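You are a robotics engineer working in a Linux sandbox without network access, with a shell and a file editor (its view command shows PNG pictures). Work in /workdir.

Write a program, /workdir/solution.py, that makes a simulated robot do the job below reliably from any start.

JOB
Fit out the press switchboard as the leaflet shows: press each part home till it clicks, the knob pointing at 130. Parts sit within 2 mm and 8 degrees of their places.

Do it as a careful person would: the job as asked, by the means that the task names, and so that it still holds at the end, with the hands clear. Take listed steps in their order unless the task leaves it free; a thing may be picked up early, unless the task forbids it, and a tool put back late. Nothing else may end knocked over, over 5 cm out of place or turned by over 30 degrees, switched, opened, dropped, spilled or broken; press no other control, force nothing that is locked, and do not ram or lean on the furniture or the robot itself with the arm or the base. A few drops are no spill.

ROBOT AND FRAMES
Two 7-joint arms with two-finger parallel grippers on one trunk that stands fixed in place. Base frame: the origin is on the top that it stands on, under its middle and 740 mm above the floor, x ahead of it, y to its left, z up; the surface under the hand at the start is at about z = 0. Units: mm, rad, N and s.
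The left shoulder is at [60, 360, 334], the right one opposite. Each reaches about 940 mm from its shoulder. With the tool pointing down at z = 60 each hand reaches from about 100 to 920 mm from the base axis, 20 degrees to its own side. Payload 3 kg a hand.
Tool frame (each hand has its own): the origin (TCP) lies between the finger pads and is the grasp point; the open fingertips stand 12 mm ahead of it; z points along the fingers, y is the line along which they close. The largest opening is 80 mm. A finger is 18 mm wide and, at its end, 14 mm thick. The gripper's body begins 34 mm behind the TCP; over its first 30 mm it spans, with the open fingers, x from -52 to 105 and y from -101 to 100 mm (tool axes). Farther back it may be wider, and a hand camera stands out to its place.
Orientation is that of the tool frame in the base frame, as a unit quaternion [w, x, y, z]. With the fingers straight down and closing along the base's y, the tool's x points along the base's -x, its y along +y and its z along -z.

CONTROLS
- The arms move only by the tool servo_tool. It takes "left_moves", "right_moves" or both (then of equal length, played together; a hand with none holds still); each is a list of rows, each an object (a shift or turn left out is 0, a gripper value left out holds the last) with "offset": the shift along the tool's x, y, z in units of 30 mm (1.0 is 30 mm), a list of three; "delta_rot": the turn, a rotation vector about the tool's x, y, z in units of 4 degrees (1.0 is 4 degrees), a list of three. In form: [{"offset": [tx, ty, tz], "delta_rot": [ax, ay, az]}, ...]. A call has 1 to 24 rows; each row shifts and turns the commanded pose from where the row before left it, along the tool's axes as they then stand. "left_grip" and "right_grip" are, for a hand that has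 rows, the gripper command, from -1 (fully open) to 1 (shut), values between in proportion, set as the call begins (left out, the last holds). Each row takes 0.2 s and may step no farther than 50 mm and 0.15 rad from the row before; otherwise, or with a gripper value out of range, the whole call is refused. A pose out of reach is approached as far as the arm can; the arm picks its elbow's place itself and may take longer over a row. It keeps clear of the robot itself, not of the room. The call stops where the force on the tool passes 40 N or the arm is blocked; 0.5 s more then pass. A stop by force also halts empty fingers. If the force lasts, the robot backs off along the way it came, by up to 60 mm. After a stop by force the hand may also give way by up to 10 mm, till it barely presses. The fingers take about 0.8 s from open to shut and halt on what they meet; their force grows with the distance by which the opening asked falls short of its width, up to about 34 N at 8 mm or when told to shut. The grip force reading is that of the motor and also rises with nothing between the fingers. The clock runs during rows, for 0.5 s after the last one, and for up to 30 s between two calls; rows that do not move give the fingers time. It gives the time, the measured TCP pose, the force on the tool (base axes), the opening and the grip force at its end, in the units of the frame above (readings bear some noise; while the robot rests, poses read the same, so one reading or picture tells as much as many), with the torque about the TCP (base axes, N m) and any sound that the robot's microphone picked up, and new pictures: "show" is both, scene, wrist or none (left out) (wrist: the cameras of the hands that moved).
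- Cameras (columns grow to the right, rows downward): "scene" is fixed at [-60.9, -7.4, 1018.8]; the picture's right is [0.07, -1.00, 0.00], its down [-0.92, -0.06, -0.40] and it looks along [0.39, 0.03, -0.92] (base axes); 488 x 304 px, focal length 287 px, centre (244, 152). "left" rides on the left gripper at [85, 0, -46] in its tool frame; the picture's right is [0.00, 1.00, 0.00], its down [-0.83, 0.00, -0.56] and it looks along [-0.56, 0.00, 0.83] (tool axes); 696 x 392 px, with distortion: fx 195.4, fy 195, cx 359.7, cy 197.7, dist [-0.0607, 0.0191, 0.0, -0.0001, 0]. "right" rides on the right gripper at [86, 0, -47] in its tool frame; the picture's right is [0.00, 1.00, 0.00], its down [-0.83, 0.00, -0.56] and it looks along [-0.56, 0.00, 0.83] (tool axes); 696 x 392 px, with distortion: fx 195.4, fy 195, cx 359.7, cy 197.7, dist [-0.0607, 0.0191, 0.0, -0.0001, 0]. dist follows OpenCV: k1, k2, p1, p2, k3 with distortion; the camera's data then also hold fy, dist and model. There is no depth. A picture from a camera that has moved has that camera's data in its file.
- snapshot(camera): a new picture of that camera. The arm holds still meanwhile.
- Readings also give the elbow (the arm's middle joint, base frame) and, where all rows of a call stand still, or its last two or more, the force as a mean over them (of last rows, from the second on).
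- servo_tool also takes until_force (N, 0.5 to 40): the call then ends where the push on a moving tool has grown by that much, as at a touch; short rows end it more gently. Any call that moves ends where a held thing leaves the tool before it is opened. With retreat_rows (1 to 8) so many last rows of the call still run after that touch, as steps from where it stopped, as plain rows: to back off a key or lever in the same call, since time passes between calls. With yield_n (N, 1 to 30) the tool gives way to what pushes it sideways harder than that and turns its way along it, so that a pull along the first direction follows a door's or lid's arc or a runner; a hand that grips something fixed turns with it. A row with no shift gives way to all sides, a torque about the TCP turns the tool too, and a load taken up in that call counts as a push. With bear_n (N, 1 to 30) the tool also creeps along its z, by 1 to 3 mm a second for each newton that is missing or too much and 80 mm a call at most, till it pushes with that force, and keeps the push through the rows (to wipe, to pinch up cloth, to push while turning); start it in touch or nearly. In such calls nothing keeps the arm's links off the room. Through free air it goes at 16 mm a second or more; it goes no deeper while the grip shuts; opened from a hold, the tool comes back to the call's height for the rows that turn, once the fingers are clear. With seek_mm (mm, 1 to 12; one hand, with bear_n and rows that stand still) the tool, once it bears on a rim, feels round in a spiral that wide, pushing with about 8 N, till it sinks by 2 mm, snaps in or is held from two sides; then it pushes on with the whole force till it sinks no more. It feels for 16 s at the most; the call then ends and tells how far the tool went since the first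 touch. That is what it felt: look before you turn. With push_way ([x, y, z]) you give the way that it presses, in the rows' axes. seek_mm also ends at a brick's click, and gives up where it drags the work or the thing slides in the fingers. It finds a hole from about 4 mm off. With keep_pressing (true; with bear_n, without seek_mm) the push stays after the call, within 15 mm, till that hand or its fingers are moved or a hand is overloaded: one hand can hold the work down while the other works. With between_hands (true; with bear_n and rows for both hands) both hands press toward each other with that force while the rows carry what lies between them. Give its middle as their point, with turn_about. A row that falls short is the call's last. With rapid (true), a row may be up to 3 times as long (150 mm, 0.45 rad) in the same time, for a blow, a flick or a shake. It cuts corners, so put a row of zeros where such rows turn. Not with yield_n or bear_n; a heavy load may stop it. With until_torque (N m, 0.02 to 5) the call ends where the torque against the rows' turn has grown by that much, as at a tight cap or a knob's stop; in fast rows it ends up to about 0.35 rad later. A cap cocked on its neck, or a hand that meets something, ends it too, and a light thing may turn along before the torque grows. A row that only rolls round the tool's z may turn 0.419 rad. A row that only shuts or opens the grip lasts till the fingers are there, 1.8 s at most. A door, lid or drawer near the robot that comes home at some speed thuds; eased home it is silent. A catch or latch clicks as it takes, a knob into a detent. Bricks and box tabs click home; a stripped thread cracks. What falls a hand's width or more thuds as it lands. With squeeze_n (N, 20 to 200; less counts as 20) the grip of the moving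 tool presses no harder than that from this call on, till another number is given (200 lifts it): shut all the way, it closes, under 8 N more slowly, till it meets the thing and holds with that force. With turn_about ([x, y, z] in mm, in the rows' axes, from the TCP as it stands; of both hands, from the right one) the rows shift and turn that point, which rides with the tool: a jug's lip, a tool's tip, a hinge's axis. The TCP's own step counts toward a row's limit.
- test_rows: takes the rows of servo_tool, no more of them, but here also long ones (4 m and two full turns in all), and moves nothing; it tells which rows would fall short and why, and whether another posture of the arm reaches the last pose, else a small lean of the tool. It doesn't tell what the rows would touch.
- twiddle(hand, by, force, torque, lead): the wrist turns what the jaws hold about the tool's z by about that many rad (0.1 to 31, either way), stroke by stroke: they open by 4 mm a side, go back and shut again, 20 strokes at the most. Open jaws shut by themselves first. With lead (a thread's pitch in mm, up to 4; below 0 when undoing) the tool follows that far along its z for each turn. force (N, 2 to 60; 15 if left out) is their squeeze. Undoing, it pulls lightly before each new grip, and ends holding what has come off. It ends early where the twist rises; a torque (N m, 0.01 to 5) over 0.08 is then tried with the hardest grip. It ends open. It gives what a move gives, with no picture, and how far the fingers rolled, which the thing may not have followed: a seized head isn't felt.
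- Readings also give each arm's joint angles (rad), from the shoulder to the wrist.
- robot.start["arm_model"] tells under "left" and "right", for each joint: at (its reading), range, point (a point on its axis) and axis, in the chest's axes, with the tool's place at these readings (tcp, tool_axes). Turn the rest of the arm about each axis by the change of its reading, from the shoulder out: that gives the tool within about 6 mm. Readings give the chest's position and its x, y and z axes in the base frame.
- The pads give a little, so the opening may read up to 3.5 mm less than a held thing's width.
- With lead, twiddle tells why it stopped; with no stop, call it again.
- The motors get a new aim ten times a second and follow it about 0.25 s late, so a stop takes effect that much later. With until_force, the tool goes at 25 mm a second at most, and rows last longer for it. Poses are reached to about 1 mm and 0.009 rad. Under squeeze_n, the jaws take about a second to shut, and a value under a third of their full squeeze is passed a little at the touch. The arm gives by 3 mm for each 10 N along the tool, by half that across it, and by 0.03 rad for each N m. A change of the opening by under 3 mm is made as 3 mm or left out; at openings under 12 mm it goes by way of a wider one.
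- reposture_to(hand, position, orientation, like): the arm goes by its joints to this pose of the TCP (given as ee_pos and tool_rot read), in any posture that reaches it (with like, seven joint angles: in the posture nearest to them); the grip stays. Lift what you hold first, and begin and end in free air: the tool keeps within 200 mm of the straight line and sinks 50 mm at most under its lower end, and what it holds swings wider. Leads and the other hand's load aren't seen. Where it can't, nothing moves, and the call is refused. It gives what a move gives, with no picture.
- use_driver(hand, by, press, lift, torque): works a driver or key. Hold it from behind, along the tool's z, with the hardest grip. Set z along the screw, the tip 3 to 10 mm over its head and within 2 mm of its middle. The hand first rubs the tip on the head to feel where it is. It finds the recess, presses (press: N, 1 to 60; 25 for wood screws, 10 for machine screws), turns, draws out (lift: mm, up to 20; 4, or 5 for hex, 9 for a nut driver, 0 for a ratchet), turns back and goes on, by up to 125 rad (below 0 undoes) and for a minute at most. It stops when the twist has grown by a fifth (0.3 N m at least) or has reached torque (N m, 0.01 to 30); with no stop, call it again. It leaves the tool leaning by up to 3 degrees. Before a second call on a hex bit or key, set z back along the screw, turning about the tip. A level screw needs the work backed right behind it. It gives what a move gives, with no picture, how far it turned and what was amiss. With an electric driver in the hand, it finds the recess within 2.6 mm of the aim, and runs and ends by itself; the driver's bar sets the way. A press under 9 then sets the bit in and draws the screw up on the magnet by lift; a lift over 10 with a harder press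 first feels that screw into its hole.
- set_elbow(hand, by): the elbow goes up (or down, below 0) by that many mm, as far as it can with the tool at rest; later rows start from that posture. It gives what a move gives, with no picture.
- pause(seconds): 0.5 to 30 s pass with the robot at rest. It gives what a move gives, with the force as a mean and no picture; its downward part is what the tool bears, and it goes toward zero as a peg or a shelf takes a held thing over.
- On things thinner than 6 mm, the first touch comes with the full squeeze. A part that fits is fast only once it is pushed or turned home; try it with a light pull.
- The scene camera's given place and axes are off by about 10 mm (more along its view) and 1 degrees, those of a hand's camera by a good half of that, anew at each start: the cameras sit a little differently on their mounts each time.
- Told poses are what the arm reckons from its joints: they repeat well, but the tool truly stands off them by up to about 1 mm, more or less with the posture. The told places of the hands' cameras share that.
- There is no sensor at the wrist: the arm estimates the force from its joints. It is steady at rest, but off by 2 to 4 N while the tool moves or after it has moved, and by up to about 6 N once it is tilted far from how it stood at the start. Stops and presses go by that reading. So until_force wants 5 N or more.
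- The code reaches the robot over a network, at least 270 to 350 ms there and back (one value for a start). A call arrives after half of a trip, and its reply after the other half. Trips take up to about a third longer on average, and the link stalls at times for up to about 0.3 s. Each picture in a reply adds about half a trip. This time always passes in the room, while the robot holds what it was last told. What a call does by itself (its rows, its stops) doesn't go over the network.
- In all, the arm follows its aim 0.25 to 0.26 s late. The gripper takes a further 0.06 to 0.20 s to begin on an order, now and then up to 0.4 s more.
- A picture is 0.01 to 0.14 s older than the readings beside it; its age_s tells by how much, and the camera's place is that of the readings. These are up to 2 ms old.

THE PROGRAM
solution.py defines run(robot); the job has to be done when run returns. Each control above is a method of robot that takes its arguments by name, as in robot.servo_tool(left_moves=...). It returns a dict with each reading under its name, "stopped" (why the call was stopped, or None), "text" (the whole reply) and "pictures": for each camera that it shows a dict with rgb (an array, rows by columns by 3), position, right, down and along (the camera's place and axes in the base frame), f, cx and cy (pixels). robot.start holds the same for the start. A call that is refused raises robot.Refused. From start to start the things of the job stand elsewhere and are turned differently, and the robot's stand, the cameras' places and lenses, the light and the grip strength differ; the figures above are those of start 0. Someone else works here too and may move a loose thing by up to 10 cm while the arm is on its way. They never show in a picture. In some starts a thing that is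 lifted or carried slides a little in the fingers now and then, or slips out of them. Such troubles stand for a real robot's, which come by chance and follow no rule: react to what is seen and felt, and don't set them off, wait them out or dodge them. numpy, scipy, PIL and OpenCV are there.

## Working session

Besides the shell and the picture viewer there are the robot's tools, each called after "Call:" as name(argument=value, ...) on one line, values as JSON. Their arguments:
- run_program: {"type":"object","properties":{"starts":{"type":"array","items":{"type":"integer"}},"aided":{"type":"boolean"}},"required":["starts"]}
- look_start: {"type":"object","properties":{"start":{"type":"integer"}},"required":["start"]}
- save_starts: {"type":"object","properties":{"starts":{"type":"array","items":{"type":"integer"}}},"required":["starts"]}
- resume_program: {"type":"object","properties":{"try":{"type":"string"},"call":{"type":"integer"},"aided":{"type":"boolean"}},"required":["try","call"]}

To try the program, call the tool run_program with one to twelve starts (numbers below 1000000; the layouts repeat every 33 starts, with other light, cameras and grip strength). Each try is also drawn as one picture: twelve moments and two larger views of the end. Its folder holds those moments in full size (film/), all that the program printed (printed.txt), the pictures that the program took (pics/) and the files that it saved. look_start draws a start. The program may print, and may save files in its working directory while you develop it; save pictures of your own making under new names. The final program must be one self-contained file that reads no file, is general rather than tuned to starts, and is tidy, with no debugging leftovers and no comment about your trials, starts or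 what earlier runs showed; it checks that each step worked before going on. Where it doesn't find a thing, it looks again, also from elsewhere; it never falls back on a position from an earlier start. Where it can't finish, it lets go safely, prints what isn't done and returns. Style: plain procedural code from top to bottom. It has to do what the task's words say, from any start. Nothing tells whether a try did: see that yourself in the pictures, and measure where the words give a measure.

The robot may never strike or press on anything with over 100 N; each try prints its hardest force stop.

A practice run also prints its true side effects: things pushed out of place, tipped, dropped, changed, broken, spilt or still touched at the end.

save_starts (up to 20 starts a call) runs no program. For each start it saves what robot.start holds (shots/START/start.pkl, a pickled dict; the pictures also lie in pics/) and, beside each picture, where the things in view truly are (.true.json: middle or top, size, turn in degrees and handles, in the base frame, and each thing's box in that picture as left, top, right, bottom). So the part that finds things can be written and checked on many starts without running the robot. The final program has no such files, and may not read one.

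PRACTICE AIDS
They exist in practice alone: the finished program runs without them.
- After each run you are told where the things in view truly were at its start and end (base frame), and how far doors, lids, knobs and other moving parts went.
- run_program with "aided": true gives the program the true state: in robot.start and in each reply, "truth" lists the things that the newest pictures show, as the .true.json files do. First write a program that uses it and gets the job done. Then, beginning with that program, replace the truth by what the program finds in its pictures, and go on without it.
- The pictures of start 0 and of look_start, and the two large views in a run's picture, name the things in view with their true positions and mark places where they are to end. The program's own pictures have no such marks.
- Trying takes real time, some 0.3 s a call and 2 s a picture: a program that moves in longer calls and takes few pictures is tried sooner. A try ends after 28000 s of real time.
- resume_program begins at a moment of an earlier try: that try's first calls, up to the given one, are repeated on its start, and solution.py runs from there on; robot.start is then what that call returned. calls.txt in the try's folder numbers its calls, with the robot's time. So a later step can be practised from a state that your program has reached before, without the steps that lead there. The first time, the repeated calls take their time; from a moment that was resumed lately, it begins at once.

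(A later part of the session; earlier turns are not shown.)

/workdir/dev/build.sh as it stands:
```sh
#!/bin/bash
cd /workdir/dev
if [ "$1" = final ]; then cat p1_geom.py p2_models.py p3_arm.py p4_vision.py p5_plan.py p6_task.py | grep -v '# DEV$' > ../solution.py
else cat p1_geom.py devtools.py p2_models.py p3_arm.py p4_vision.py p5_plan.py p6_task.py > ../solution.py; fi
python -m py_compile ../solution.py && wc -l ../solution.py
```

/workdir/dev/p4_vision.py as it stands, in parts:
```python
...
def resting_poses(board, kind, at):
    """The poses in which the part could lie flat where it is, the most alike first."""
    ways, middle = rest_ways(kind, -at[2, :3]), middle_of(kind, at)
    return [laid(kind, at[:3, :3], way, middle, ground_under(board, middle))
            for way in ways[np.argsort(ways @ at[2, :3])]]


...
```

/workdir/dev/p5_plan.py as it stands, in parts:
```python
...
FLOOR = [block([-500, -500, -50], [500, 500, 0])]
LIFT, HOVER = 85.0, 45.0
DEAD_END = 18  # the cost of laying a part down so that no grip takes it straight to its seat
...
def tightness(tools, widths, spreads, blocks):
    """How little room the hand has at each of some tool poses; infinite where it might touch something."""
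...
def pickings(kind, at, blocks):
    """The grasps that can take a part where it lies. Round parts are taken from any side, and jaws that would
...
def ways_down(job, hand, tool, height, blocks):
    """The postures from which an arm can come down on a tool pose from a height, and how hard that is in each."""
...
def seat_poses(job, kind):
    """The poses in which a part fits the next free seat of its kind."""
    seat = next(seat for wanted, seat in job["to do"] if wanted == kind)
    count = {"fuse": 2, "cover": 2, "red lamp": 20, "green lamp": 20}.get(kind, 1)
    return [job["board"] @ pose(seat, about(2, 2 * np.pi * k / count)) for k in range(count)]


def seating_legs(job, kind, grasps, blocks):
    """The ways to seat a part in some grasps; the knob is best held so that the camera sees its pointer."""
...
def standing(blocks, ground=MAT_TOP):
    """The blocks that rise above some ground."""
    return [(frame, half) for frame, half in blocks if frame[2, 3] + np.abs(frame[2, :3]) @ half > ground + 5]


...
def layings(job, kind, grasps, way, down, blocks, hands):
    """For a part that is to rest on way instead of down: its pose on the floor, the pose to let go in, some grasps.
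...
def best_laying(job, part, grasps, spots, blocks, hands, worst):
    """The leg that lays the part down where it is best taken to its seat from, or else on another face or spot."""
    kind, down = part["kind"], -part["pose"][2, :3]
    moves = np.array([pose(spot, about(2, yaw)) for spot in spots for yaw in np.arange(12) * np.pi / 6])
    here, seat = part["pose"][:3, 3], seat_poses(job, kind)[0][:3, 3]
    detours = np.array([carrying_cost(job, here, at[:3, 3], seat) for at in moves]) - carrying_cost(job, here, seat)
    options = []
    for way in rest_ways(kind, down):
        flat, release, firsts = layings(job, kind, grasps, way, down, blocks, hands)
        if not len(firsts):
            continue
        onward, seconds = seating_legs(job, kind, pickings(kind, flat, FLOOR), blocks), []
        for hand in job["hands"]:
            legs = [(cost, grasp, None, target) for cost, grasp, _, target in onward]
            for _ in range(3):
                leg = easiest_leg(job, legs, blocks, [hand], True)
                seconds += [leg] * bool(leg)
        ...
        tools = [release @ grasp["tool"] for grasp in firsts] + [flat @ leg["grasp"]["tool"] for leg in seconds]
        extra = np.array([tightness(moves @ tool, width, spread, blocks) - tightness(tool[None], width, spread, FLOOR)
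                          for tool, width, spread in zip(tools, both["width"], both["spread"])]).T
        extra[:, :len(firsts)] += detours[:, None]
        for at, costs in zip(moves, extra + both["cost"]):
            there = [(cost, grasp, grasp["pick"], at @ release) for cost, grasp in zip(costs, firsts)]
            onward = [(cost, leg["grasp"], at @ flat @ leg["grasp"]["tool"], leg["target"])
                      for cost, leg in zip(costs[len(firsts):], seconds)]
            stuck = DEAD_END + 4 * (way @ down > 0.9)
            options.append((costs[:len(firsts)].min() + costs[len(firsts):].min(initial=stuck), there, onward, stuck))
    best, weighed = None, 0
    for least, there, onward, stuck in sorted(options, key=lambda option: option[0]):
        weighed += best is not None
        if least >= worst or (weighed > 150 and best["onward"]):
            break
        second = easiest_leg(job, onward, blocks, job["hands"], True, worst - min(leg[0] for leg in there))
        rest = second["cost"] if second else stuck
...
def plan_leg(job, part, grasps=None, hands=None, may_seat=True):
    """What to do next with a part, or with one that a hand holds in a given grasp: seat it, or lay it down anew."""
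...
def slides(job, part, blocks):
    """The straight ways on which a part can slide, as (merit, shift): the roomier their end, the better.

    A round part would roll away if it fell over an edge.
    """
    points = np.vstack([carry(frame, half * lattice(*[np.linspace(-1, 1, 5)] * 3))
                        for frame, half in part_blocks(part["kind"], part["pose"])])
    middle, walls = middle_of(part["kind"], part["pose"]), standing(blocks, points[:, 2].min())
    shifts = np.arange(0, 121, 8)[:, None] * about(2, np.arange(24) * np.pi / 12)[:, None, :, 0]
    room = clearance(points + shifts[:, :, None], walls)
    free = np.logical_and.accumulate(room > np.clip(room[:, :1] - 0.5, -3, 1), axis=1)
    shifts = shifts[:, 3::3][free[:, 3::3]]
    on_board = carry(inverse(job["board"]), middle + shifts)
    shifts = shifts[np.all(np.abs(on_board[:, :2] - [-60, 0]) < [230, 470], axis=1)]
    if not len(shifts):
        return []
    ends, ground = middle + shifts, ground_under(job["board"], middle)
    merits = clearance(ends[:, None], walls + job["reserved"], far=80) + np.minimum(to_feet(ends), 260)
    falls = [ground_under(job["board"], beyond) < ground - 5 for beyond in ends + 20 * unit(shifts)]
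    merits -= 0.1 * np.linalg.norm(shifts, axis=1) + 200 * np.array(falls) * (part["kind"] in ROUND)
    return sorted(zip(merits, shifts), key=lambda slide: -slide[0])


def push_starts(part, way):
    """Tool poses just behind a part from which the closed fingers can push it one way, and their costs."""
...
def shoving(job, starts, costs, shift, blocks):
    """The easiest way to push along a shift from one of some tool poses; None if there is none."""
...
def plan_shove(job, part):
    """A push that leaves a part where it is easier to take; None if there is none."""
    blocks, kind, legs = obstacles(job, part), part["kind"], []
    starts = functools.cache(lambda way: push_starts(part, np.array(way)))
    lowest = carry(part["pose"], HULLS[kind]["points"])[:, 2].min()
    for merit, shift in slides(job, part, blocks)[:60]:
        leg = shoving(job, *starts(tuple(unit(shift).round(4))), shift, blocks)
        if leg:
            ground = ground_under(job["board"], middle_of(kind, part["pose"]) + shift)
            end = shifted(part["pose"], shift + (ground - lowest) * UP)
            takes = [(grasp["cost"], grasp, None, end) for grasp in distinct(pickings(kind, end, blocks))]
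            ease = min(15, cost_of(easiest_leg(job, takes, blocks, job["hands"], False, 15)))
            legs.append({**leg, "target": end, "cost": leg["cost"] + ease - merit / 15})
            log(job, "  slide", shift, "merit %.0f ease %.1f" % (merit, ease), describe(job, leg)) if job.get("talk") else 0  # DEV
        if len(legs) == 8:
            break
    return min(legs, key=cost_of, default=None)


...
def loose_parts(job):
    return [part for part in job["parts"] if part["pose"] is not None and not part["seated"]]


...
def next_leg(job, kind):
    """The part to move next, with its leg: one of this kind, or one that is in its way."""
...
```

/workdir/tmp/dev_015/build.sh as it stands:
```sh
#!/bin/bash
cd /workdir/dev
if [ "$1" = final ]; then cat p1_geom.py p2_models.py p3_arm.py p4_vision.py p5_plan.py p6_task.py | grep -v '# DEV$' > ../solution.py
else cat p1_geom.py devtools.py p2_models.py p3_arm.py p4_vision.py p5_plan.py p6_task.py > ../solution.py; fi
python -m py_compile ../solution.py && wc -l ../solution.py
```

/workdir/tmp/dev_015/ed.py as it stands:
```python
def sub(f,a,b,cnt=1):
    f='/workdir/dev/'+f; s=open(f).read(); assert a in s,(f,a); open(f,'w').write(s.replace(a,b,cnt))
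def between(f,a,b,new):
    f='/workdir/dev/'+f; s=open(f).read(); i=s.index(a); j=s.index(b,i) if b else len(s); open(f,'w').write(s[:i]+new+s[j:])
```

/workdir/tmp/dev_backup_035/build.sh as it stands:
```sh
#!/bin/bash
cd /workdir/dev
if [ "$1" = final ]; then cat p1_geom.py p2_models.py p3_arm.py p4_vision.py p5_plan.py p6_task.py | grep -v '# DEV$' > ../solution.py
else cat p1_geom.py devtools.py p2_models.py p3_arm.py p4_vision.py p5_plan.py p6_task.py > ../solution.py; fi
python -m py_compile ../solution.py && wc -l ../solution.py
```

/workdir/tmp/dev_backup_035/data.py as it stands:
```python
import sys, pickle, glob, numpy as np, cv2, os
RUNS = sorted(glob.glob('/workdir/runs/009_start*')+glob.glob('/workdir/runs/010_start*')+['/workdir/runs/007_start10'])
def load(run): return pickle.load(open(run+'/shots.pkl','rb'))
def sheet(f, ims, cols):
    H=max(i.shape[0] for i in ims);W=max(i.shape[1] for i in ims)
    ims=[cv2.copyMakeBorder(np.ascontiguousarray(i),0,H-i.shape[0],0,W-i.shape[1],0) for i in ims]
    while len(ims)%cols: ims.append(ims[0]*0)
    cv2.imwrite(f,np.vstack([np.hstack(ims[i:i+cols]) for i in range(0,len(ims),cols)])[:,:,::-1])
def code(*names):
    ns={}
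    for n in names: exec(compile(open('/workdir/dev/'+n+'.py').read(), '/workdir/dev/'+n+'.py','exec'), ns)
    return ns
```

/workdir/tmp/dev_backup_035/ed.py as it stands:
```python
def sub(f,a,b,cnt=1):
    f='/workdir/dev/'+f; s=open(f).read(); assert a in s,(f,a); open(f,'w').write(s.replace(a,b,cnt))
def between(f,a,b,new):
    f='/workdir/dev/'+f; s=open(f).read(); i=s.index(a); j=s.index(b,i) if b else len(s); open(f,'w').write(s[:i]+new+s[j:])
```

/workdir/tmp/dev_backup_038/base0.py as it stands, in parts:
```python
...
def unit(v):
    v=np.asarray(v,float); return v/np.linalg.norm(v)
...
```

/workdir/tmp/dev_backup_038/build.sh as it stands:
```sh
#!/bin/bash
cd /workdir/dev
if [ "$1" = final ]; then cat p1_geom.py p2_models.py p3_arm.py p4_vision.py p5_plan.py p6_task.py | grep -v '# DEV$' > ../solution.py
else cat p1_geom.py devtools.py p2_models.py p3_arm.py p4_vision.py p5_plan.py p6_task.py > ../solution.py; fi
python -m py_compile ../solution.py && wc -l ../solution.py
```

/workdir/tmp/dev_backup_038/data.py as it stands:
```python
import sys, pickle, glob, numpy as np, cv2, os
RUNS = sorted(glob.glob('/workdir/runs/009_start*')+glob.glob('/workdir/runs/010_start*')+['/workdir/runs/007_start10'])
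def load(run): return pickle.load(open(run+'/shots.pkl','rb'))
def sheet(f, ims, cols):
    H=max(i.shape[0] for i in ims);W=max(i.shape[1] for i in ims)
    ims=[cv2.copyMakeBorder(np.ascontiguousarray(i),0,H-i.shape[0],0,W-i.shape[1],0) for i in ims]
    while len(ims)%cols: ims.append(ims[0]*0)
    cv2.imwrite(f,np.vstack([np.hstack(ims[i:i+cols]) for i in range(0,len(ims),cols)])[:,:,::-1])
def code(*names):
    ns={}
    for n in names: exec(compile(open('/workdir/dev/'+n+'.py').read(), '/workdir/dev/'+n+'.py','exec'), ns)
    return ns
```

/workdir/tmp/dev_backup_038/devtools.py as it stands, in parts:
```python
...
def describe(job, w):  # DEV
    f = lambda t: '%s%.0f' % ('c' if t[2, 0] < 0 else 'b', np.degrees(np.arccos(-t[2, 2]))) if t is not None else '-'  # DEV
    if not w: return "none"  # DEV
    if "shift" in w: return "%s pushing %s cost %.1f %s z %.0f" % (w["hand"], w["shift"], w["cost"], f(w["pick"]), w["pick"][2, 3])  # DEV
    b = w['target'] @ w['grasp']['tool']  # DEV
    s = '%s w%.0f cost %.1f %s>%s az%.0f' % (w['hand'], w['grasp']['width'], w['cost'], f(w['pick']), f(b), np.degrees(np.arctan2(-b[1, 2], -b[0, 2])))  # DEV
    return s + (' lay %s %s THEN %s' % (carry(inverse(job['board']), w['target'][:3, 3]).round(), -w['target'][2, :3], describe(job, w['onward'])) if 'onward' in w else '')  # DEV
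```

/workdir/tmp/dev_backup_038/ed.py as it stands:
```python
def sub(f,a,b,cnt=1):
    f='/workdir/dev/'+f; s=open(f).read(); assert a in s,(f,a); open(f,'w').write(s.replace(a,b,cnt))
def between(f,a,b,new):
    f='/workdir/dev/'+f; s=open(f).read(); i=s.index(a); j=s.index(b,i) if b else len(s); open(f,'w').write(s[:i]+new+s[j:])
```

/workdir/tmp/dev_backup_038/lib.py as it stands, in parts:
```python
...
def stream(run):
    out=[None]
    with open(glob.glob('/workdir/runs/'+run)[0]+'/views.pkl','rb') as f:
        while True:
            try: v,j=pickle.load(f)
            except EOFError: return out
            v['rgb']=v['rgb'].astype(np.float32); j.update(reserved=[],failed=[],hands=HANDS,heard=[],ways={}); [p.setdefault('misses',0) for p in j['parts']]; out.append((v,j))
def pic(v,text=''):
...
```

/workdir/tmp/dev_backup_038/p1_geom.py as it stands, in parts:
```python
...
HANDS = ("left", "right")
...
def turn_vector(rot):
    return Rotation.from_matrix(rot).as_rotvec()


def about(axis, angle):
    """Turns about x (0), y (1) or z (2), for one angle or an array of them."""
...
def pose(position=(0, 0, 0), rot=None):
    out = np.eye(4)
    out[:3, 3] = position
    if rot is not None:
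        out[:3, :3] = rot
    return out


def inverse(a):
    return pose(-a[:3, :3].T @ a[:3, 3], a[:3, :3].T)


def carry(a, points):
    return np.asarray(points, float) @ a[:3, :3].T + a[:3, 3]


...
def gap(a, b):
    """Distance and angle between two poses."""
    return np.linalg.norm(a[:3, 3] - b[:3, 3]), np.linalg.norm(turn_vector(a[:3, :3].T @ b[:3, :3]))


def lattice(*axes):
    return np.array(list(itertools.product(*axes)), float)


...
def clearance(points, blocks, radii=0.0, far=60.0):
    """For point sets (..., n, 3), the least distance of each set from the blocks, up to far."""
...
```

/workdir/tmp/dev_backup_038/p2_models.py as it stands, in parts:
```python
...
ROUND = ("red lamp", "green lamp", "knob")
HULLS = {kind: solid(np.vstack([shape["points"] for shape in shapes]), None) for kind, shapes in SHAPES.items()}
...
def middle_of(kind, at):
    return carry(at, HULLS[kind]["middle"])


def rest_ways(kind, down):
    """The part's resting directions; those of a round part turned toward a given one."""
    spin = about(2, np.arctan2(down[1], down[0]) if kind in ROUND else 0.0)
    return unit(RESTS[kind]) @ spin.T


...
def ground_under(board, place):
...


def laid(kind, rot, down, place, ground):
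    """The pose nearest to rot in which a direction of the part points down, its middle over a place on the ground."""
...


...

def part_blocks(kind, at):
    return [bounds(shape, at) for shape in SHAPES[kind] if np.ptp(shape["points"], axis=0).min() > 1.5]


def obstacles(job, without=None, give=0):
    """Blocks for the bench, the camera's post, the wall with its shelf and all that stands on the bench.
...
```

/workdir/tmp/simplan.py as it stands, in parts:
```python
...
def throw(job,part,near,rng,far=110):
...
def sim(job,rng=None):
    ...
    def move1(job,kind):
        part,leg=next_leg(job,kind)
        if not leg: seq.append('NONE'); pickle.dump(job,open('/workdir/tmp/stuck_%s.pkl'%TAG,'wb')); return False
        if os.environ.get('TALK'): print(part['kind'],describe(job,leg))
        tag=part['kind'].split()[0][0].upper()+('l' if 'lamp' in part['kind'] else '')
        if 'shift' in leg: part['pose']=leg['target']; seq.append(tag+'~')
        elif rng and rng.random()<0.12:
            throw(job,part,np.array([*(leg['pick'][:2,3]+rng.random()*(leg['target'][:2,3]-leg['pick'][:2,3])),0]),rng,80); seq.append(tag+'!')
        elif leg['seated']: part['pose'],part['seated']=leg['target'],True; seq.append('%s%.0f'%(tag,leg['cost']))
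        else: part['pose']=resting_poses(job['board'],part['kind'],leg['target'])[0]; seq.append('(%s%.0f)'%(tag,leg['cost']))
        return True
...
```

View /workdir/tmp/a.png

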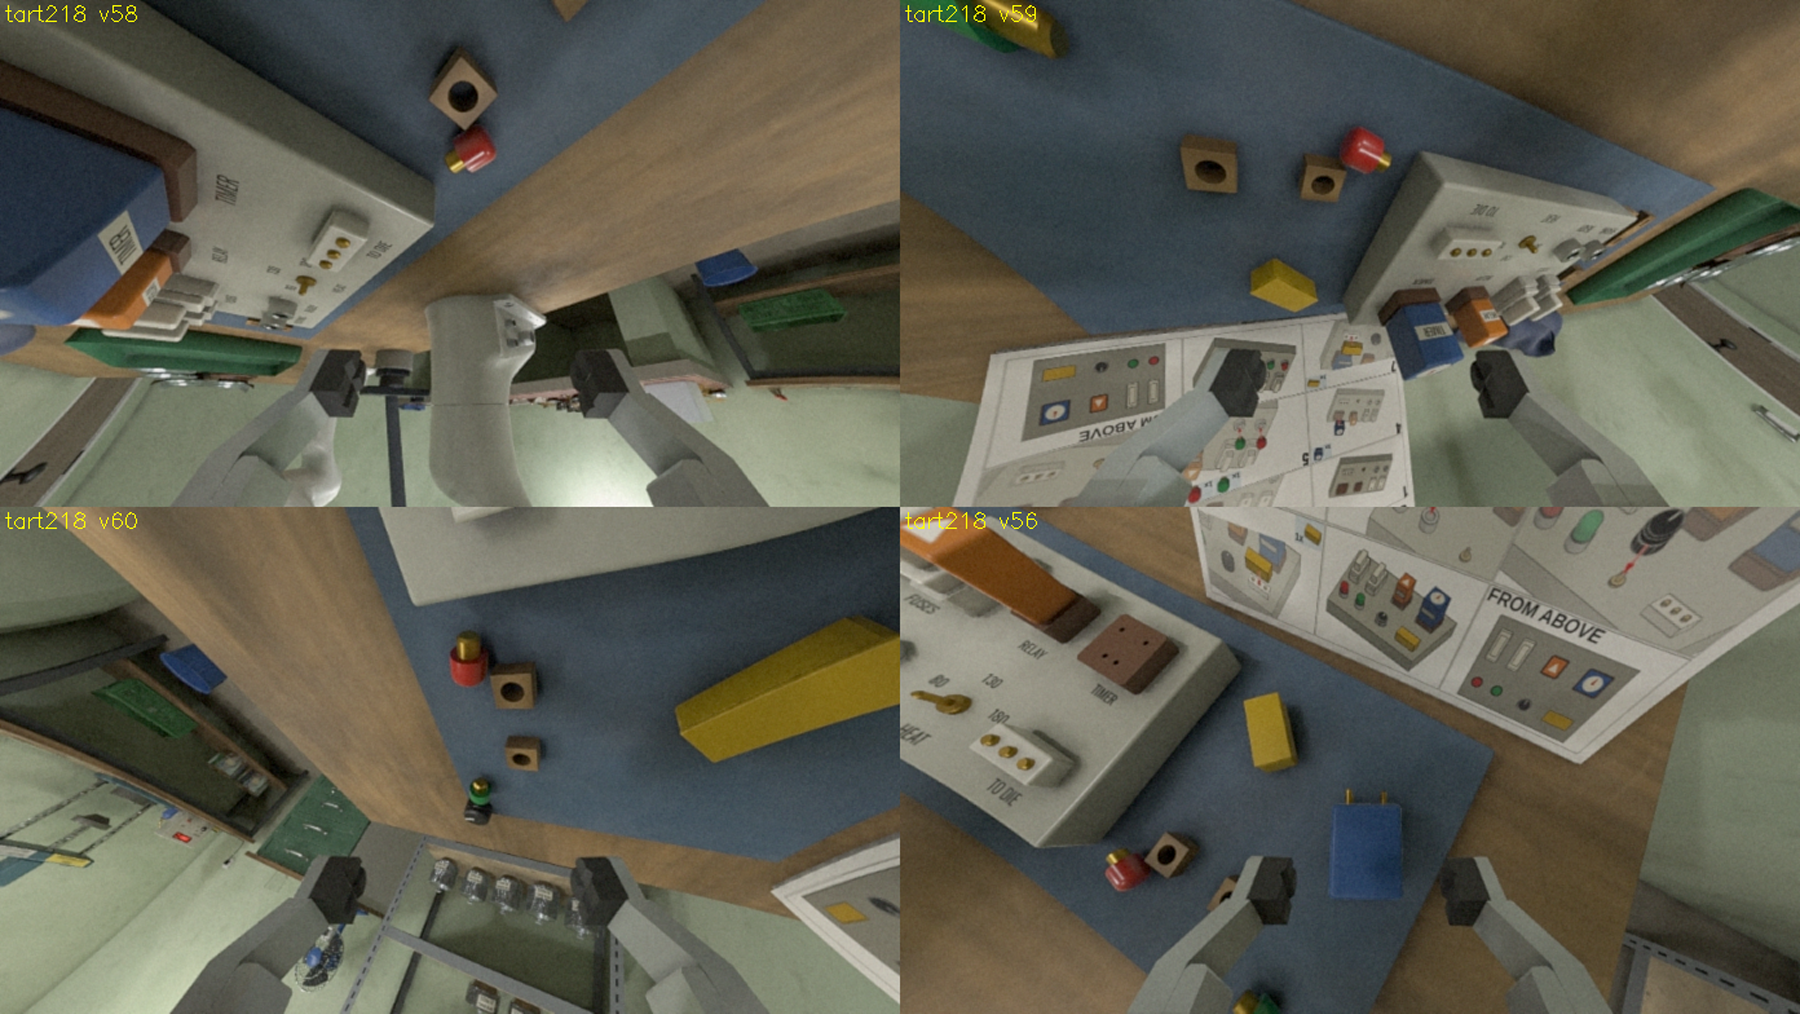

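```bash
cd /workdir; export OMP_NUM_THREADS=1 OPENBLAS_NUM_THREADS=1
cat > /tmp/e1.py <<'E'
from ed import *
sub('p5_plan.py','''    blocks, kind, legs = obstacles(job, part), part["kind"], []
    starts = functools''','''    blocks, kind, legs, job["ways"] = obstacles(job, part), part["kind"], [], {}
    starts = functools''')
sub('lib.py',",heard=[],ways={})",",heard=[])")
E
cd dev; PYTHONPATH=. python /tmp/e1.py; cd ..
cat > tmp/s218.py <<'E'
import sys; sys.path.insert(0,'/workdir/dev')
from lib import *
S=stream('041_start218')
v,job=S[int(sys.argv[1])]
part=[p for p in job['parts'] if p['kind']=='red lamp'][0]
print(job['to do'][0], carry(inverse(job['board']),middle_of('red lamp',part['pose'])), (inverse(job['board'])@part['pose'])[:3,2], job['board'][:3,3])
pickle.dump(job,open('tmp/j218.pkl','wb'))
for give in (0,20,45): print(give,len(pickings('red lamp',part['pose'],obstacles(job,part,give))))
blocks=obstacles(job,part)
sl=slides(job,part,blocks)
print(len(sl))
for m,s in sl[:70]:
    st,c=push_starts(part,unit(s))
    ok=np.isfinite(tightness(st,0,0,blocks)).sum()
    print('%.0f'%m,(job['board'][:3,:3].T@s).round(),len(st),ok,shoving(job,st,c,s,blocks) is not None)
E
python tmp/s218.py 71
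```

```text
Traceback (most recent call last):
  File "/workdir/tmp/s218.py", line 6, in <module>
    print(job['to do'][0], carry(inverse(job['board']),middle_of('red lamp',part['pose'])), (inverse(job['board'])@part['pose'])[:3,2], job['board'][:3,3])
                                                       ~~~~~~~~~^^^^^^^^^^^^^^^^^^^^^^^^^
  File "/workdir/dev/p2_models.py", line 104, in middle_of
    return carry(at, HULLS[kind]["middle"])
  File "/workdir/dev/p1_geom.py", line 59, in carry
    return np.asarray(points, float) @ a[:3, :3].T + a[:3, 3]
                                       ~^^^^^^^^
TypeError: 'NoneType' object is not subscriptable
```

```bash
cd /workdir; export OMP_NUM_THREADS=1 OPENBLAS_NUM_THREADS=1; python tmp/s218.py 70
```

```text
('red lamp', (-48, 112, 65)) [ -89.03 -178.47   22.8 ] [-0.29 -0.95 -0.07] [ 364.91 -419.84    1.05]
0 0
20 0
45 0
0
```

```bash
cd /workdir; export OMP_NUM_THREADS=1 OPENBLAS_NUM_THREADS=1; grep -n "def clearance" -A22 dev/p1_geom.py
cat > /tmp/e1.py <<'E'
from ed import *
sub('p5_plan.py','''    points = np.vstack([carry(frame, half * lattice(*[np.linspace(-1, 1, 5)] * 3))
                        for frame, half in part_blocks(part["kind"], part["pose"])])
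''','''    points = carry(part["pose"], HULLS[part["kind"]]["points"])
    if part["kind"] not in ROUND:
        points = np.vstack([carry(frame, half * lattice(*[np.linspace(-1, 1, 5)] * 3))
                            for frame, half in part_blocks(part["kind"], part["pose"])])
''')
sub('p5_plan.py','room > np.clip(room[:, :1] - 0.5, -3, 1)','room > np.minimum(room[:, :1] - 0.5, 1)')
sub('p2_models.py','''def part_blocks(kind, at):
''','''def part_blocks(kind, at):
    """Blocks that cover a part; those of a round one are turned so that they lie flat."""
    at = at @ pose(rot=about(2, np.arctan2(at[2, 1], at[2, 0]) * (kind in ROUND)))
''')
E
cd dev; PYTHONPATH=. python /tmp/e1.py; cd ..; python tmp/s218.py 70 | head -30
```

```text
88:def clearance(points, blocks, radii=0.0, far=60.0):
89-    """For point sets (..., n, 3), the least distance of each set from the blocks, up to far."""
90-    flat = points.reshape(-1, 3).astype(np.float32)
91-    reach = far + np.max(radii)
92-    least = np.full(len(flat), reach, np.float32)
93-    low, high = flat.min(0) - reach, flat.max(0) + reach
94-    for frame, half in blocks:
95-        span = np.abs(frame[:3, :3]) @ half
96-        if np.any(frame[:3, 3] - span > high) or np.any(frame[:3, 3] + span < low):
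97-            continue
98-        local = frame[:3, :3].T.astype(np.float32) @ flat.T
99-        local -= (frame[:3, 3] @ frame[:3, :3]).astype(np.float32)[:, None]
100-        over = np.abs(local) - half.astype(np.float32)[:, None]
101-        inside = np.minimum(over.max(0), 0)
102-        np.maximum(over, 0, out=over)
103-        np.minimum(least, np.sqrt((over * over).sum(0)) + inside, out=least)
104-    return np.minimum((least.reshape(points.shape[:-1]) - radii).min(-1), far)
105-
('red lamp', (-48, 112, 65)) [ -89.03 -178.47   22.8 ] [-0.29 -0.95 -0.07] [ 364.91 -419.84    1.05]
0 0
20 0
45 0
47
301 [-36. -62.   0.] 1199 201 True
301 [-34. -34.   0.] 1209 289 True
295 [-24.   0.   0.] 1308 431 True
294 [-23.   6.   0.] 1322 403 True
293 [-23.  -6.   0.] 1263 434 True
292 [-24. -42.   0.] 1199 201 True
290 [-21. -12.   0.] 1234 387 True
288 [-21.  12.  -0.] 1364 389 True
287 [-17. -17.   0.] 1209 289 True
283 [-19. -70.   0.] 1190 86 True
283 [-34.  34.  -0.] 1386 439 True
283 [-12. -46.   0.] 1190 86 True
282 [-17.  17.  -0.] 1386 439 True
282 [-12. -21.   0.] 1199 201 True
279 [17. 17. -0.] 1427 910 True
278 [-25. -93.   0.] 1190 86 True
276 [-12.  21.  -0.] 1408 454 True
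276 [ -6. -23.   0.] 1190 86 True
275 [12. 21. -0.] 1435 876 True
133 [-70. -19.   0.] 1263 434 True
130 [-96.   0.   0.] 1308 431 True
130 [-93. -25.   0.] 1263 434 True
130 [-83. -48.   0.] 1234 387 True
129 [-72.   0.   0.] 1308 431 True
128 [-116.  -31.    0.] 1263 434 True
```

```bash
cd /workdir; export OMP_NUM_THREADS=1 OPENBLAS_NUM_THREADS=1; 
cat > tmp/st.py <<'E'
import sys; sys.path.insert(0,'/workdir/dev')
from lib import *
job=pickle.load(open('tmp/stuck_%s.pkl'%sys.argv[1],'rb')); kind=job['to do'][0][0]
print(kind, job['board'][:3,3], np.degrees(turn_vector(job['board'][:3,:3])))
for part in loose_parts(job):
    print(part['kind'],carry(inverse(job['board']),middle_of(part['kind'],part['pose'])), middle_of(part['kind'],part['pose']),'down',-part['pose'][2,:3],'z',(inverse(job['board'])@part['pose'])[:3,2])
part=[p for p in loose_parts(job) if p['kind']==kind][0]
for give in (0,20,45): print(give,len(pickings(kind,part['pose'],obstacles(job,part,give))))
print('leg',describe(job,plan_leg(job,part)))
blocks=obstacles(job,part)
sl=slides(job,part,blocks)
print(len(sl))
for m,s in sl[:int(sys.argv[2]) if len(sys.argv)>2 else 10]:
    st,c=push_starts(part,unit(s))
    ok=np.isfinite(tightness(st,0,0,blocks)).sum()
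    print('%.0f'%m,(job['board'][:3,:3].T@s).round(),len(st),ok,shoving(job,st,c,s,blocks) is not None)
print('shove',describe(job,plan_shove(job,part)))
E
python tmp/st.py 17_1; (TALK=1 timeout 400 python tmp/simplan.py "[4]" 1 > tmp/o4.txt 2>&1; grep -n "green" tmp/o4.txt | cut -c1-200 | head -20)
```

```text
relay [365.19 -20.15  -0.1 ] [0.   0.18 0.05]
relay [163.92  92.45  18.15] [529.08  72.45  17.55] down [-1.  0.  0.] z [0.8 0.6 0. ]
timer [-15.83 368.35  33.17] [349.14 348.19  33.12] down [-0.  1.  0.] z [-0.23  0.97 -0.  ]
red lamp [-169.46 -226.87   10.87] [ 195.96 -247.16   11.28] down [ 0.96 -0.26  0.07] z [ 0.22 -0.97 -0.07]
green lamp [   7.27 -298.28   26.5 ] [ 372.8  -318.42   26.38] down [-0.  0.  1.] z [ 0. -0. -1.]
knob [-103.21 -399.76   10.45] [ 262.36 -419.99   10.66] down [ 0. -0. -1.] z [-0.  0.  1.]
cover [  73.59 -226.75   23.14] [ 439.05 -246.83   22.82] down [-0.  0. -1.] z [-0. -0.  1.]
0 0
20 0
45 0
leg none
4
282 [ 0. 24. -0.] 1393 0 False
280 [ 0. 48. -0.] 1393 0 False
278 [ 0. 72. -0.] 1393 0 False
275 [ 0. 96. -0.] 1393 0 False
shove none
31:      plans green lamp ['right w21 cost 6.9 c38>b56 az-140']
32:green lamp right w21 cost 6.9 c38>b56 az-140
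33:      plans green lamp ['left w21 cost 24.1 b12>b12 az-33 lay [-200.   60.   18.] [-0. -0.  1.] THEN none']
34:green lamp left w21 cost 24.1 b12>b12 az-33 lay [-200.   60.   18.] [-0. -0.  1.] THEN none
35:      plans green lamp ['right w21 cost 23.6 b28>b28 az30 lay [-200.   60.   18.] [-0. -0.  1.] THEN none']
36:green lamp right w21 cost 23.6 b28>b28 az30 lay [-200.   60.   18.] [-0. -0.  1.] THEN none
37:      plans green lamp ['right w21 cost 23.6 b28>b28 az30 lay [-200.   60.   18.] [-0. -0.  1.] THEN none']
38:green lamp right w21 cost 23.6 b28>b28 az30 lay [-200.   60.   18.] [-0. -0.  1.] THEN none
39:      plans green lamp ['right w21 cost 23.6 b28>b28 az30 lay [-200.   60.   18.] [-0. -0.  1.] THEN none']
40:green lamp right w21 cost 23.6 b28>b28 az30 lay [-200.   60.   18.] [-0. -0.  1.] THEN none
41:      plans green lamp ['right w21 cost 23.6 b28>b28 az30 lay [-200.   60.   18.] [-0. -0.  1.] THEN none']
42:green lamp right w21 cost 23.6 b28>b28 az30 lay [-200.   60.   18.] [-0. -0.  1.] THEN none
43:      plans green lamp ['right w21 cost 6.2 b34>c60 az-144']
44:green lamp right w21 cost 6.2 b34>c60 az-144
45:      plans green lamp ['left w21 cost 10.2 b32>c33 az89 lay [  0. 343.  27.] [0.47 0.78 0.43] THEN left w21 cost 5.4 b46>c48 az-139']
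46:green lamp left w21 cost 10.2 b32>c33 az89 lay [  0. 343.  27.] [0.47 0.78 0.43] THEN left w21 cost 5.4 b46>c48 az-139
47:      plans green lamp ['left w21 cost 5.2 b50>c44 az-139']
48:green lamp left w21 cost 5.2 b50>c44 az-139
49:      plans green lamp ['left w21 cost 5.8 b38>c56 az162']
50:green lamp left w21 cost 5.8 b38>c56 az162
```

```bash
cd /workdir; export OMP_NUM_THREADS=1 OPENBLAS_NUM_THREADS=1; 
cat > tmp/dome.py <<'E'
import sys,copy; sys.path.insert(0,'/workdir/dev')
from lib import *
ST=pickle.load(open('/workdir/tmp/states.pkl','rb'))
import collections
C=collections.Counter()
for n in range(33):
    for p in ST[n]['parts']:
        if p['pose'] is not None:
            d=-p['pose'][2,:3]
            if p['kind'] in ROUND: C[p['kind'],round(d[2],1)]+=1
print(sorted(C.items()))
job=copy.deepcopy(ST[4]); print(job['board'][:3,3])
for k in range(5):
    kind,seat=job['to do'][0]; p=[p for p in job['parts'] if p['kind']==kind and not p['seated']][0]
    p['pose'],p['seated']=seat_poses(job,kind)[0],True; job['to do'].pop(0)
job['reserved']=[]
part=[p for p in job['parts'] if p['kind']=='green lamp'][0]
for xy in [(-200,60),(-200,-100),(0,-320),(0,340),(-100,340),(-200,200)]:
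    pl=carry(job['board'],[*xy,0]); part['pose']=laid('green lamp',np.eye(3),np.array([0,0,1.]),pl,ground_under(job['board'],pl))
    blocks=obstacles(job,part); g=pickings('green lamp',part['pose'],blocks); job['ways']={}
    down=-part['pose'][2,:3]
    print(xy,pl,len(g),'max lean',np.degrees(np.arccos(-g['pick'][:,2,2])).max())
    for way in rest_ways('green lamp',down):
        flat,rel,f=layings(job,'green lamp',g,way,down,blocks,HANDS); print('   way',way,len(f),np.degrees(gap(flat,rel)[1]))
    t=time.time(); print('   ',describe(job,plan_leg(job,part)),'%.0fs'%(time.time()-t))
E
python tmp/dome.py
```

```text
[(('green lamp', np.float64(0.0)), 2), (('green lamp', np.float64(0.1)), 30), (('green lamp', np.float64(1.0)), 1), (('knob', np.float64(-1.0)), 26), (('knob', np.float64(-0.8)), 3), (('knob', np.float64(-0.0)), 3), (('knob', np.float64(1.0)), 1), (('red lamp', np.float64(-1.0)), 1), (('red lamp', np.float64(-0.6)), 1), (('red lamp', np.float64(0.1)), 26), (('red lamp', np.float64(0.4)), 1), (('red lamp', np.float64(0.8)), 1), (('red lamp', np.float64(1.0)), 3)]
[365.08 -20.25   0.7 ]
(-200, 60) [165.15  39.99   0.54] 2566 max lean 44.0
   way [1.   0.   0.07] 2 11.131130050280891
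   way [0. 0. 1.] 9 7.016709298534876e-15
    left w21 cost 10.4 b44>c31 az90 lay [  0. 343.  25.] [ 0.97 -0.    0.26] THEN left w21 cost 5.5 b38>c56 az162 3s
(-200, -100) [ 164.96 -120.01    0.5 ] 6015 max lean 56.000000000000014
   way [1.   0.   0.07] 2 11.131130050280891
   way [0. 0. 1.] 9 7.016709298534876e-15
    left w21 cost 11.0 b44>c31 az90 lay [  0. 343.  25.] [ 0.97 -0.    0.26] THEN left w21 cost 5.5 b38>c56 az162 4s
(0, -320) [ 364.7  -340.25    0.64] 11330 max lean 64.0
   way [1.   0.   0.07] 1 9.529971735131935e-15
   way [0. 0. 1.] 9 7.016709298534876e-15
    right w21 cost 12.3 c36>b50 az-120 lay [  -2. -443.   11.] [ 1.   -0.    0.07] THEN right w21 cost 5.0 b38>c56 az-144 4s
(0, 340) [365.49 319.75   0.77] 12670 max lean 63.999999999999986
   way [1.   0.   0.07] 2 9.529971735131935e-15
   way [0. 0. 1.] 9 7.016709298534876e-15
    left w21 cost 9.2 c32>b54 az90 lay [  0. 343.  23.] [ 1.   -0.    0.07] THEN left w21 cost 5.5 b38>c56 az162 5s
(-100, 340) [265.49 319.87   0.68] 9401 max lean 63.99999999999998
   way [1.   0.   0.07] 4 9.529971735131935e-15
   way [0. 0. 1.] 9 7.016709298534876e-15
    left w21 cost 8.8 b52>c34 az90 lay [  0. 343.  23.] [ 1.   -0.    0.07] THEN left w21 cost 5.5 b38>c56 az162 5s
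(-200, 200) [165.32 179.99   0.56] 6601 max lean 56.000000000000014
   way [1.   0.   0.07] 4 11.131130050280891
   way [0. 0. 1.] 9 7.016709298534876e-15
    left w21 cost 10.0 b40>c35 az90 lay [  0. 343.  25.] [ 0.97 -0.    0.26] THEN left w21 cost 5.5 b38>c56 az162 4s
```

```bash
cd /workdir; export OMP_NUM_THREADS=1 OPENBLAS_NUM_THREADS=1; 
python - <<'E'
s=open('tmp/simplan.py').read()
s=s.replace("        if os.environ.get('TALK'): print(part","        if leg['cost']>DEAD_END: pickle.dump(job,open('/workdir/tmp/stuck_%s_%d.pkl'%(TAG,len(seq)),'wb'))\n        if os.environ.get('TALK'): print(part")
open('tmp/simplan.py','w').write(s)
E
(timeout 200 python tmp/simplan.py "[4]" 1 &  timeout 200 python tmp/simplan.py "[1]" 1; wait); ls tmp/stuck_4_1* tmp/stuck_1_1*
```

```text
tmp/stuck_1_1_12.pkl
tmp/stuck_1_1_13.pkl
tmp/stuck_1_1_14.pkl
tmp/stuck_1_1_15.pkl
tmp/stuck_1_1_16.pkl
tmp/stuck_4_1_0.pkl
tmp/stuck_4_1_15.pkl
```

```bash
cd /workdir; export OMP_NUM_THREADS=1 OPENBLAS_NUM_THREADS=1; 
cat > tmp/dome2.py <<'E'
import sys,copy; sys.path.insert(0,'/workdir/dev')
from lib import *
for name in sys.argv[1:]:
    job=pickle.load(open('tmp/stuck_%s.pkl'%name,'rb')); kind=job['to do'][0][0]; job['reserved']=[]
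    print(name,kind,job['board'][:3,3])
    for part in loose_parts(job): print('  ',part['kind'],carry(inverse(job['board']),middle_of(part['kind'],part['pose'])),'down',-part['pose'][2,:3])
    part=[p for p in loose_parts(job) if p['kind']==kind][0]
    blocks=obstacles(job,part); g=pickings(kind,part['pose'],blocks); job['ways']={}
    down=-part['pose'][2,:3]
    print(len(g),'max lean',np.degrees(np.arccos(-g['pick'][:,2,2])).max())
    for way in rest_ways(kind,down):
        flat,rel,f=layings(job,kind,g,way,down,blocks,HANDS); print('   way',way,len(f),np.degrees(gap(flat,rel)[1]),f['cost'],[[ways_down(job,h,x['pick'],LIFT,blocks)[1].min(initial=99).round(1) for h in HANDS] for x in f][:4])
        print('      onward',len(seating_legs(job, kind, pickings(kind, flat, FLOOR), blocks)))
    print('   ',describe(job,plan_leg(job,part)))
E
python tmp/dome2.py 1_1_12 1_1_14 4_1_0 4_1_15
```

```text
1_1_12 green lamp [365.26 -19.59   1.02]
   green lamp [  3.14 -70.96  66.5 ] down [0. 0. 1.]
   knob [ -94.1  -411.15   10.41] down [ 0. -0. -1.]
   cover [  -2.98 -187.13   23.  ] down [ 0. -0. -1.]
518 max lean 52.00000000000001
   way [0.02 1.   0.07] 0 21.214032240726283 [] []
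      onward 42
   way [0. 0. 1.] 8 7.016709298534876e-15 [1.45 1.5  1.51 1.62 1.73 1.89 2.21 2.74] [[np.float64(0.1), np.float64(0.6)], [np.float64(0.1), np.float64(0.8)], [np.float64(0.0), np.float64(0.4)], [np.float64(0.2), np.float64(0.4)]]
      onward 0
    left w21 cost 24.1 b24>b24 az-29 lay [-200.  -20.   18.] [-0. -0.  1.] THEN none
1_1_14 green lamp [365.26 -19.59   1.02]
   green lamp [-200.04  -19.99   14.5 ] down [-0. -0.  1.]
   knob [ -94.1  -411.15   10.41] down [ 0. -0. -1.]
   cover [  -2.98 -187.13   23.  ] down [ 0. -0. -1.]
2780 max lean 44.0
   way [-1.   -0.    0.07] 0 21.214032240726276 [] []
      onward 42
   way [0. 0. 1.] 9 7.016709298534876e-15 [1.05 1.05 1.09 1.09 1.13 1.14 1.18 1.33 1.5 ] [[np.float64(1.0), np.float64(1.0)], [np.float64(1.0), np.float64(0.9)], [np.float64(0.8), np.float64(0.8)], [np.float64(1.5), np.float64(0.8)]]
      onward 0
    left w21 cost 23.6 b28>b28 az-30 lay [-200.  -20.   18.] [-0. -0.  1.] THEN none
4_1_0 fuse [365.08 -20.25   0.7 ]
   fuse [-129.61  287.75   23.4 ] down [0.   0.96 0.28]
   fuse [-172.28  302.19   18.57] down [-0. -0.  1.]
   relay [ 23.8  346.9   27.11] down [0. 1. 0.]
   timer [ 12.05 212.69  34.06] down [0. 1. 0.]
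   red lamp [ -82.72 -376.17   23.03] down [ 0.99 -0.16  0.07]
   green lamp [-120.75 -324.96   22.92] down [1.   0.06 0.07]
   knob [-103.84 -275.23   22.44] down [ 0. -0. -1.]
   cover [ -30.21 -305.94   26.52] down [1. 0. 0.]
653 max lean 57.97589034242506
   way [0.   0.96 0.28] 8 3.1187654486671087e-15 [1.56 1.56 1.64 1.64 2.23 2.66 2.86 3.46] [[np.float64(3.0), np.float64(99.0)], [np.float64(3.0), np.float64(99.0)], [np.float64(2.3), np.float64(99.0)], [np.float64(2.1), np.float64(99.0)]]
      onward 0
   way [ 0.   -0.96  0.28] 0 3.1187654486671087e-15 [] []
      onward 0
   way [0. 0. 1.] 6 7.016709298534876e-15 [2.07 2.12 2.32 2.64 3.18 3.5 ] [[np.float64(0.3), np.float64(2.0)], [np.float64(0.5), np.float64(1.7)], [np.float64(0.3), np.float64(2.6)], [np.float64(0.7), np.float64(1.6)]]
      onward 0
    left w60 cost 20.8 b46>c28 az30 lay [-60. 340.  38.] [-0. -0.  1.] THEN none
4_1_15 green lamp [365.08 -20.25   0.7 ]
   green lamp [-22.11 -34.33  66.5 ] down [0. 0. 1.]
   knob [-103.84 -275.23   22.44] down [ 0. -0. -1.]
   cover [ -30.21 -305.94   26.52] down [1. 0. 0.]
2837 max lean 56.00000000000002
   way [0.45 0.89 0.07] 0 21.21403224072628 [] []
      onward 49
   way [0. 0. 1.] 9 7.016709298534876e-15 [1.13 1.13 1.14 1.14 1.15 1.25 1.3  1.4  1.55] [[np.float64(0.0), np.float64(0.4)], [np.float64(0.0), np.float64(0.4)], [np.float64(0.1), np.float64(0.5)], [np.float64(0.1), np.float64(0.5)]]
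      onward 0
    left w21 cost 24.1 b12>b12 az-33 lay [-200.   60.   18.] [-0. -0.  1.] THEN none
```

```bash
cd /workdir; export OMP_NUM_THREADS=1 OPENBLAS_NUM_THREADS=1; grep -n "rest_ways" dev/p*.py
cat > /tmp/e1.py <<'E'
from ed import *
sub('p5_plan.py','''    options = []
    for way in rest_ways(kind, down):
''','''    options, ways = [], rest_ways(kind, down)
    if kind in ROUND and down[2] > 0.7:
        ways = np.vstack([about(2, np.arange(1, 6) * np.pi / 3) @ ways[0], ways])
    for way in ways:
''')
sub('p5_plan.py','''stuck = DEAD_END + 4 * (way @ down > 0.9)''','''stuck = DEAD_END + 4 * (way @ down > 0.9) * (1 + (np.linalg.norm(at[:3, 3] - here) < 100))''')
E
cd dev; PYTHONPATH=. python /tmp/e1.py; cd ..; time python tmp/dome2.py 1_1_12 1_1_14 4_1_15 | grep -E "cost|^[0-9]_"
```

```text
dev/p2_models.py:107:def rest_ways(kind, down):
dev/p4_vision.py:495:    ways, middle = rest_ways(kind, -at[2, :3]), middle_of(kind, at)
dev/p5_plan.py:225:    for way in rest_ways(kind, down):
1_1_12 green lamp [365.26 -19.59   1.02]
    right w21 cost 9.2 b52>c34 az-91 lay [  40. -343.   23.] [ 0.85 -0.52  0.07] THEN right w21 cost 4.5 b42>c52 az-139
1_1_14 green lamp [365.26 -19.59   1.02]
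    right w21 cost 10.2 b44>c31 az-60 lay [  42. -343.   25.] [-0.48 -0.84  0.26] THEN right w21 cost 4.7 b42>c52 az-138
4_1_15 green lamp [365.08 -20.25   0.7 ]
    left w21 cost 8.9 c40>b46 az-87 lay [  0. 337.  23.] [-1.   -0.05  0.07] THEN left w21 cost 4.8 b46>c48 az111
real	0m20.152s
user	0m18.558s
sys	0m1.168s
```

```bash
cd /workdir; export OMP_NUM_THREADS=1 OPENBLAS_NUM_THREADS=1; 
cat > tmp/one.py <<'E'
"""one.py a b: single part thrown near an obstacle; planner must seat it"""
import sys,copy; sys.path.insert(0,'/workdir/dev'); sys.path.insert(0,'/workdir/tmp')
from simplan import *
def case(seed):
    rng=np.random.default_rng(seed); n=rng.integers(33); k=rng.integers(8)
    job=copy.deepcopy(ST[n])
    for _ in range(k):
        kind,seat=job['to do'][0]; p=[p for p in job['parts'] if p['kind']==kind and not p['seated']][0]
        p['pose'],p['seated']=seat_poses(job,kind)[0],True; job['to do'].pop(0)
    kind=job['to do'][0][0]; part=[p for p in loose_parts(job) if p['kind']==kind][0]
    job['parts']=[p for p in job['parts'] if p is part or p['kind']!=kind or p['seated']]
    side=1 if kind in('fuse','relay','timer') else -1
    for _ in range(500):
        b=np.array([rng.uniform(-220,130),side*rng.uniform(-200,450),0]); p=carry(job['board'],b)
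        throw(job,part,p,rng,5)
        m=middle_of(kind,part['pose'])
        pts=carry(part['pose'],HULLS[kind]['points'])
        if np.linalg.norm((m-p)[:2])<10 and clearance(pts,standing(obstacles(job,part),ground_under(job['board'],p)))<15: break
    return n,job,part
if __name__=='__main__':
  for seed in range(int(sys.argv[1]),int(sys.argv[2])):
    n,job,part=case(seed); kind=part['kind']; seq=[]; t0=time.time()
    head='%d L%d %s at %s down %s'%(seed,n,kind,carry(inverse(job['board']),middle_of(kind,part['pose'])).round(),(-part['pose'][2,:3]).round(1))
    job['reserved']=[]
    try:
      for step in range(8):
        thing,leg=next_leg(job,kind)
        if not leg: seq.append('NONE'); break
        tag=thing['kind'].split()[0][0].upper()+('l' if 'lamp' in thing['kind'] else '')
        if 'shift' in leg: thing['pose']=leg['target']; seq.append(tag+'~')
        elif leg['seated']: thing['pose'],thing['seated']=leg['target'],True; seq.append('%s%.0f'%(tag,leg['cost'])); break
        else: thing['pose']=resting_poses(job['board'],thing['kind'],leg['target'])[0]; seq.append('(%s%.0f)'%(tag,leg['cost']))
    except Exception: import traceback; seq.append('CRASH '+traceback.format_exc()[-300:])
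    if not part['seated']: pickle.dump(job,open('/workdir/tmp/stuck_o%d.pkl'%seed,'wb'))
    print('ok  ' if part['seated'] else 'FAIL',head,'%.0fs'%(time.time()-t0),' '.join(seq),flush=True)
E
nohup python tmp/one.py 0 200 > tmp/one0.txt 2>&1 &
nohup python tmp/one.py 200 400 > tmp/one1.txt 2>&1 &
dev/build.sh; sleep 5; cat tmp/one0.txt
```

```text
2195 ../solution.py
```

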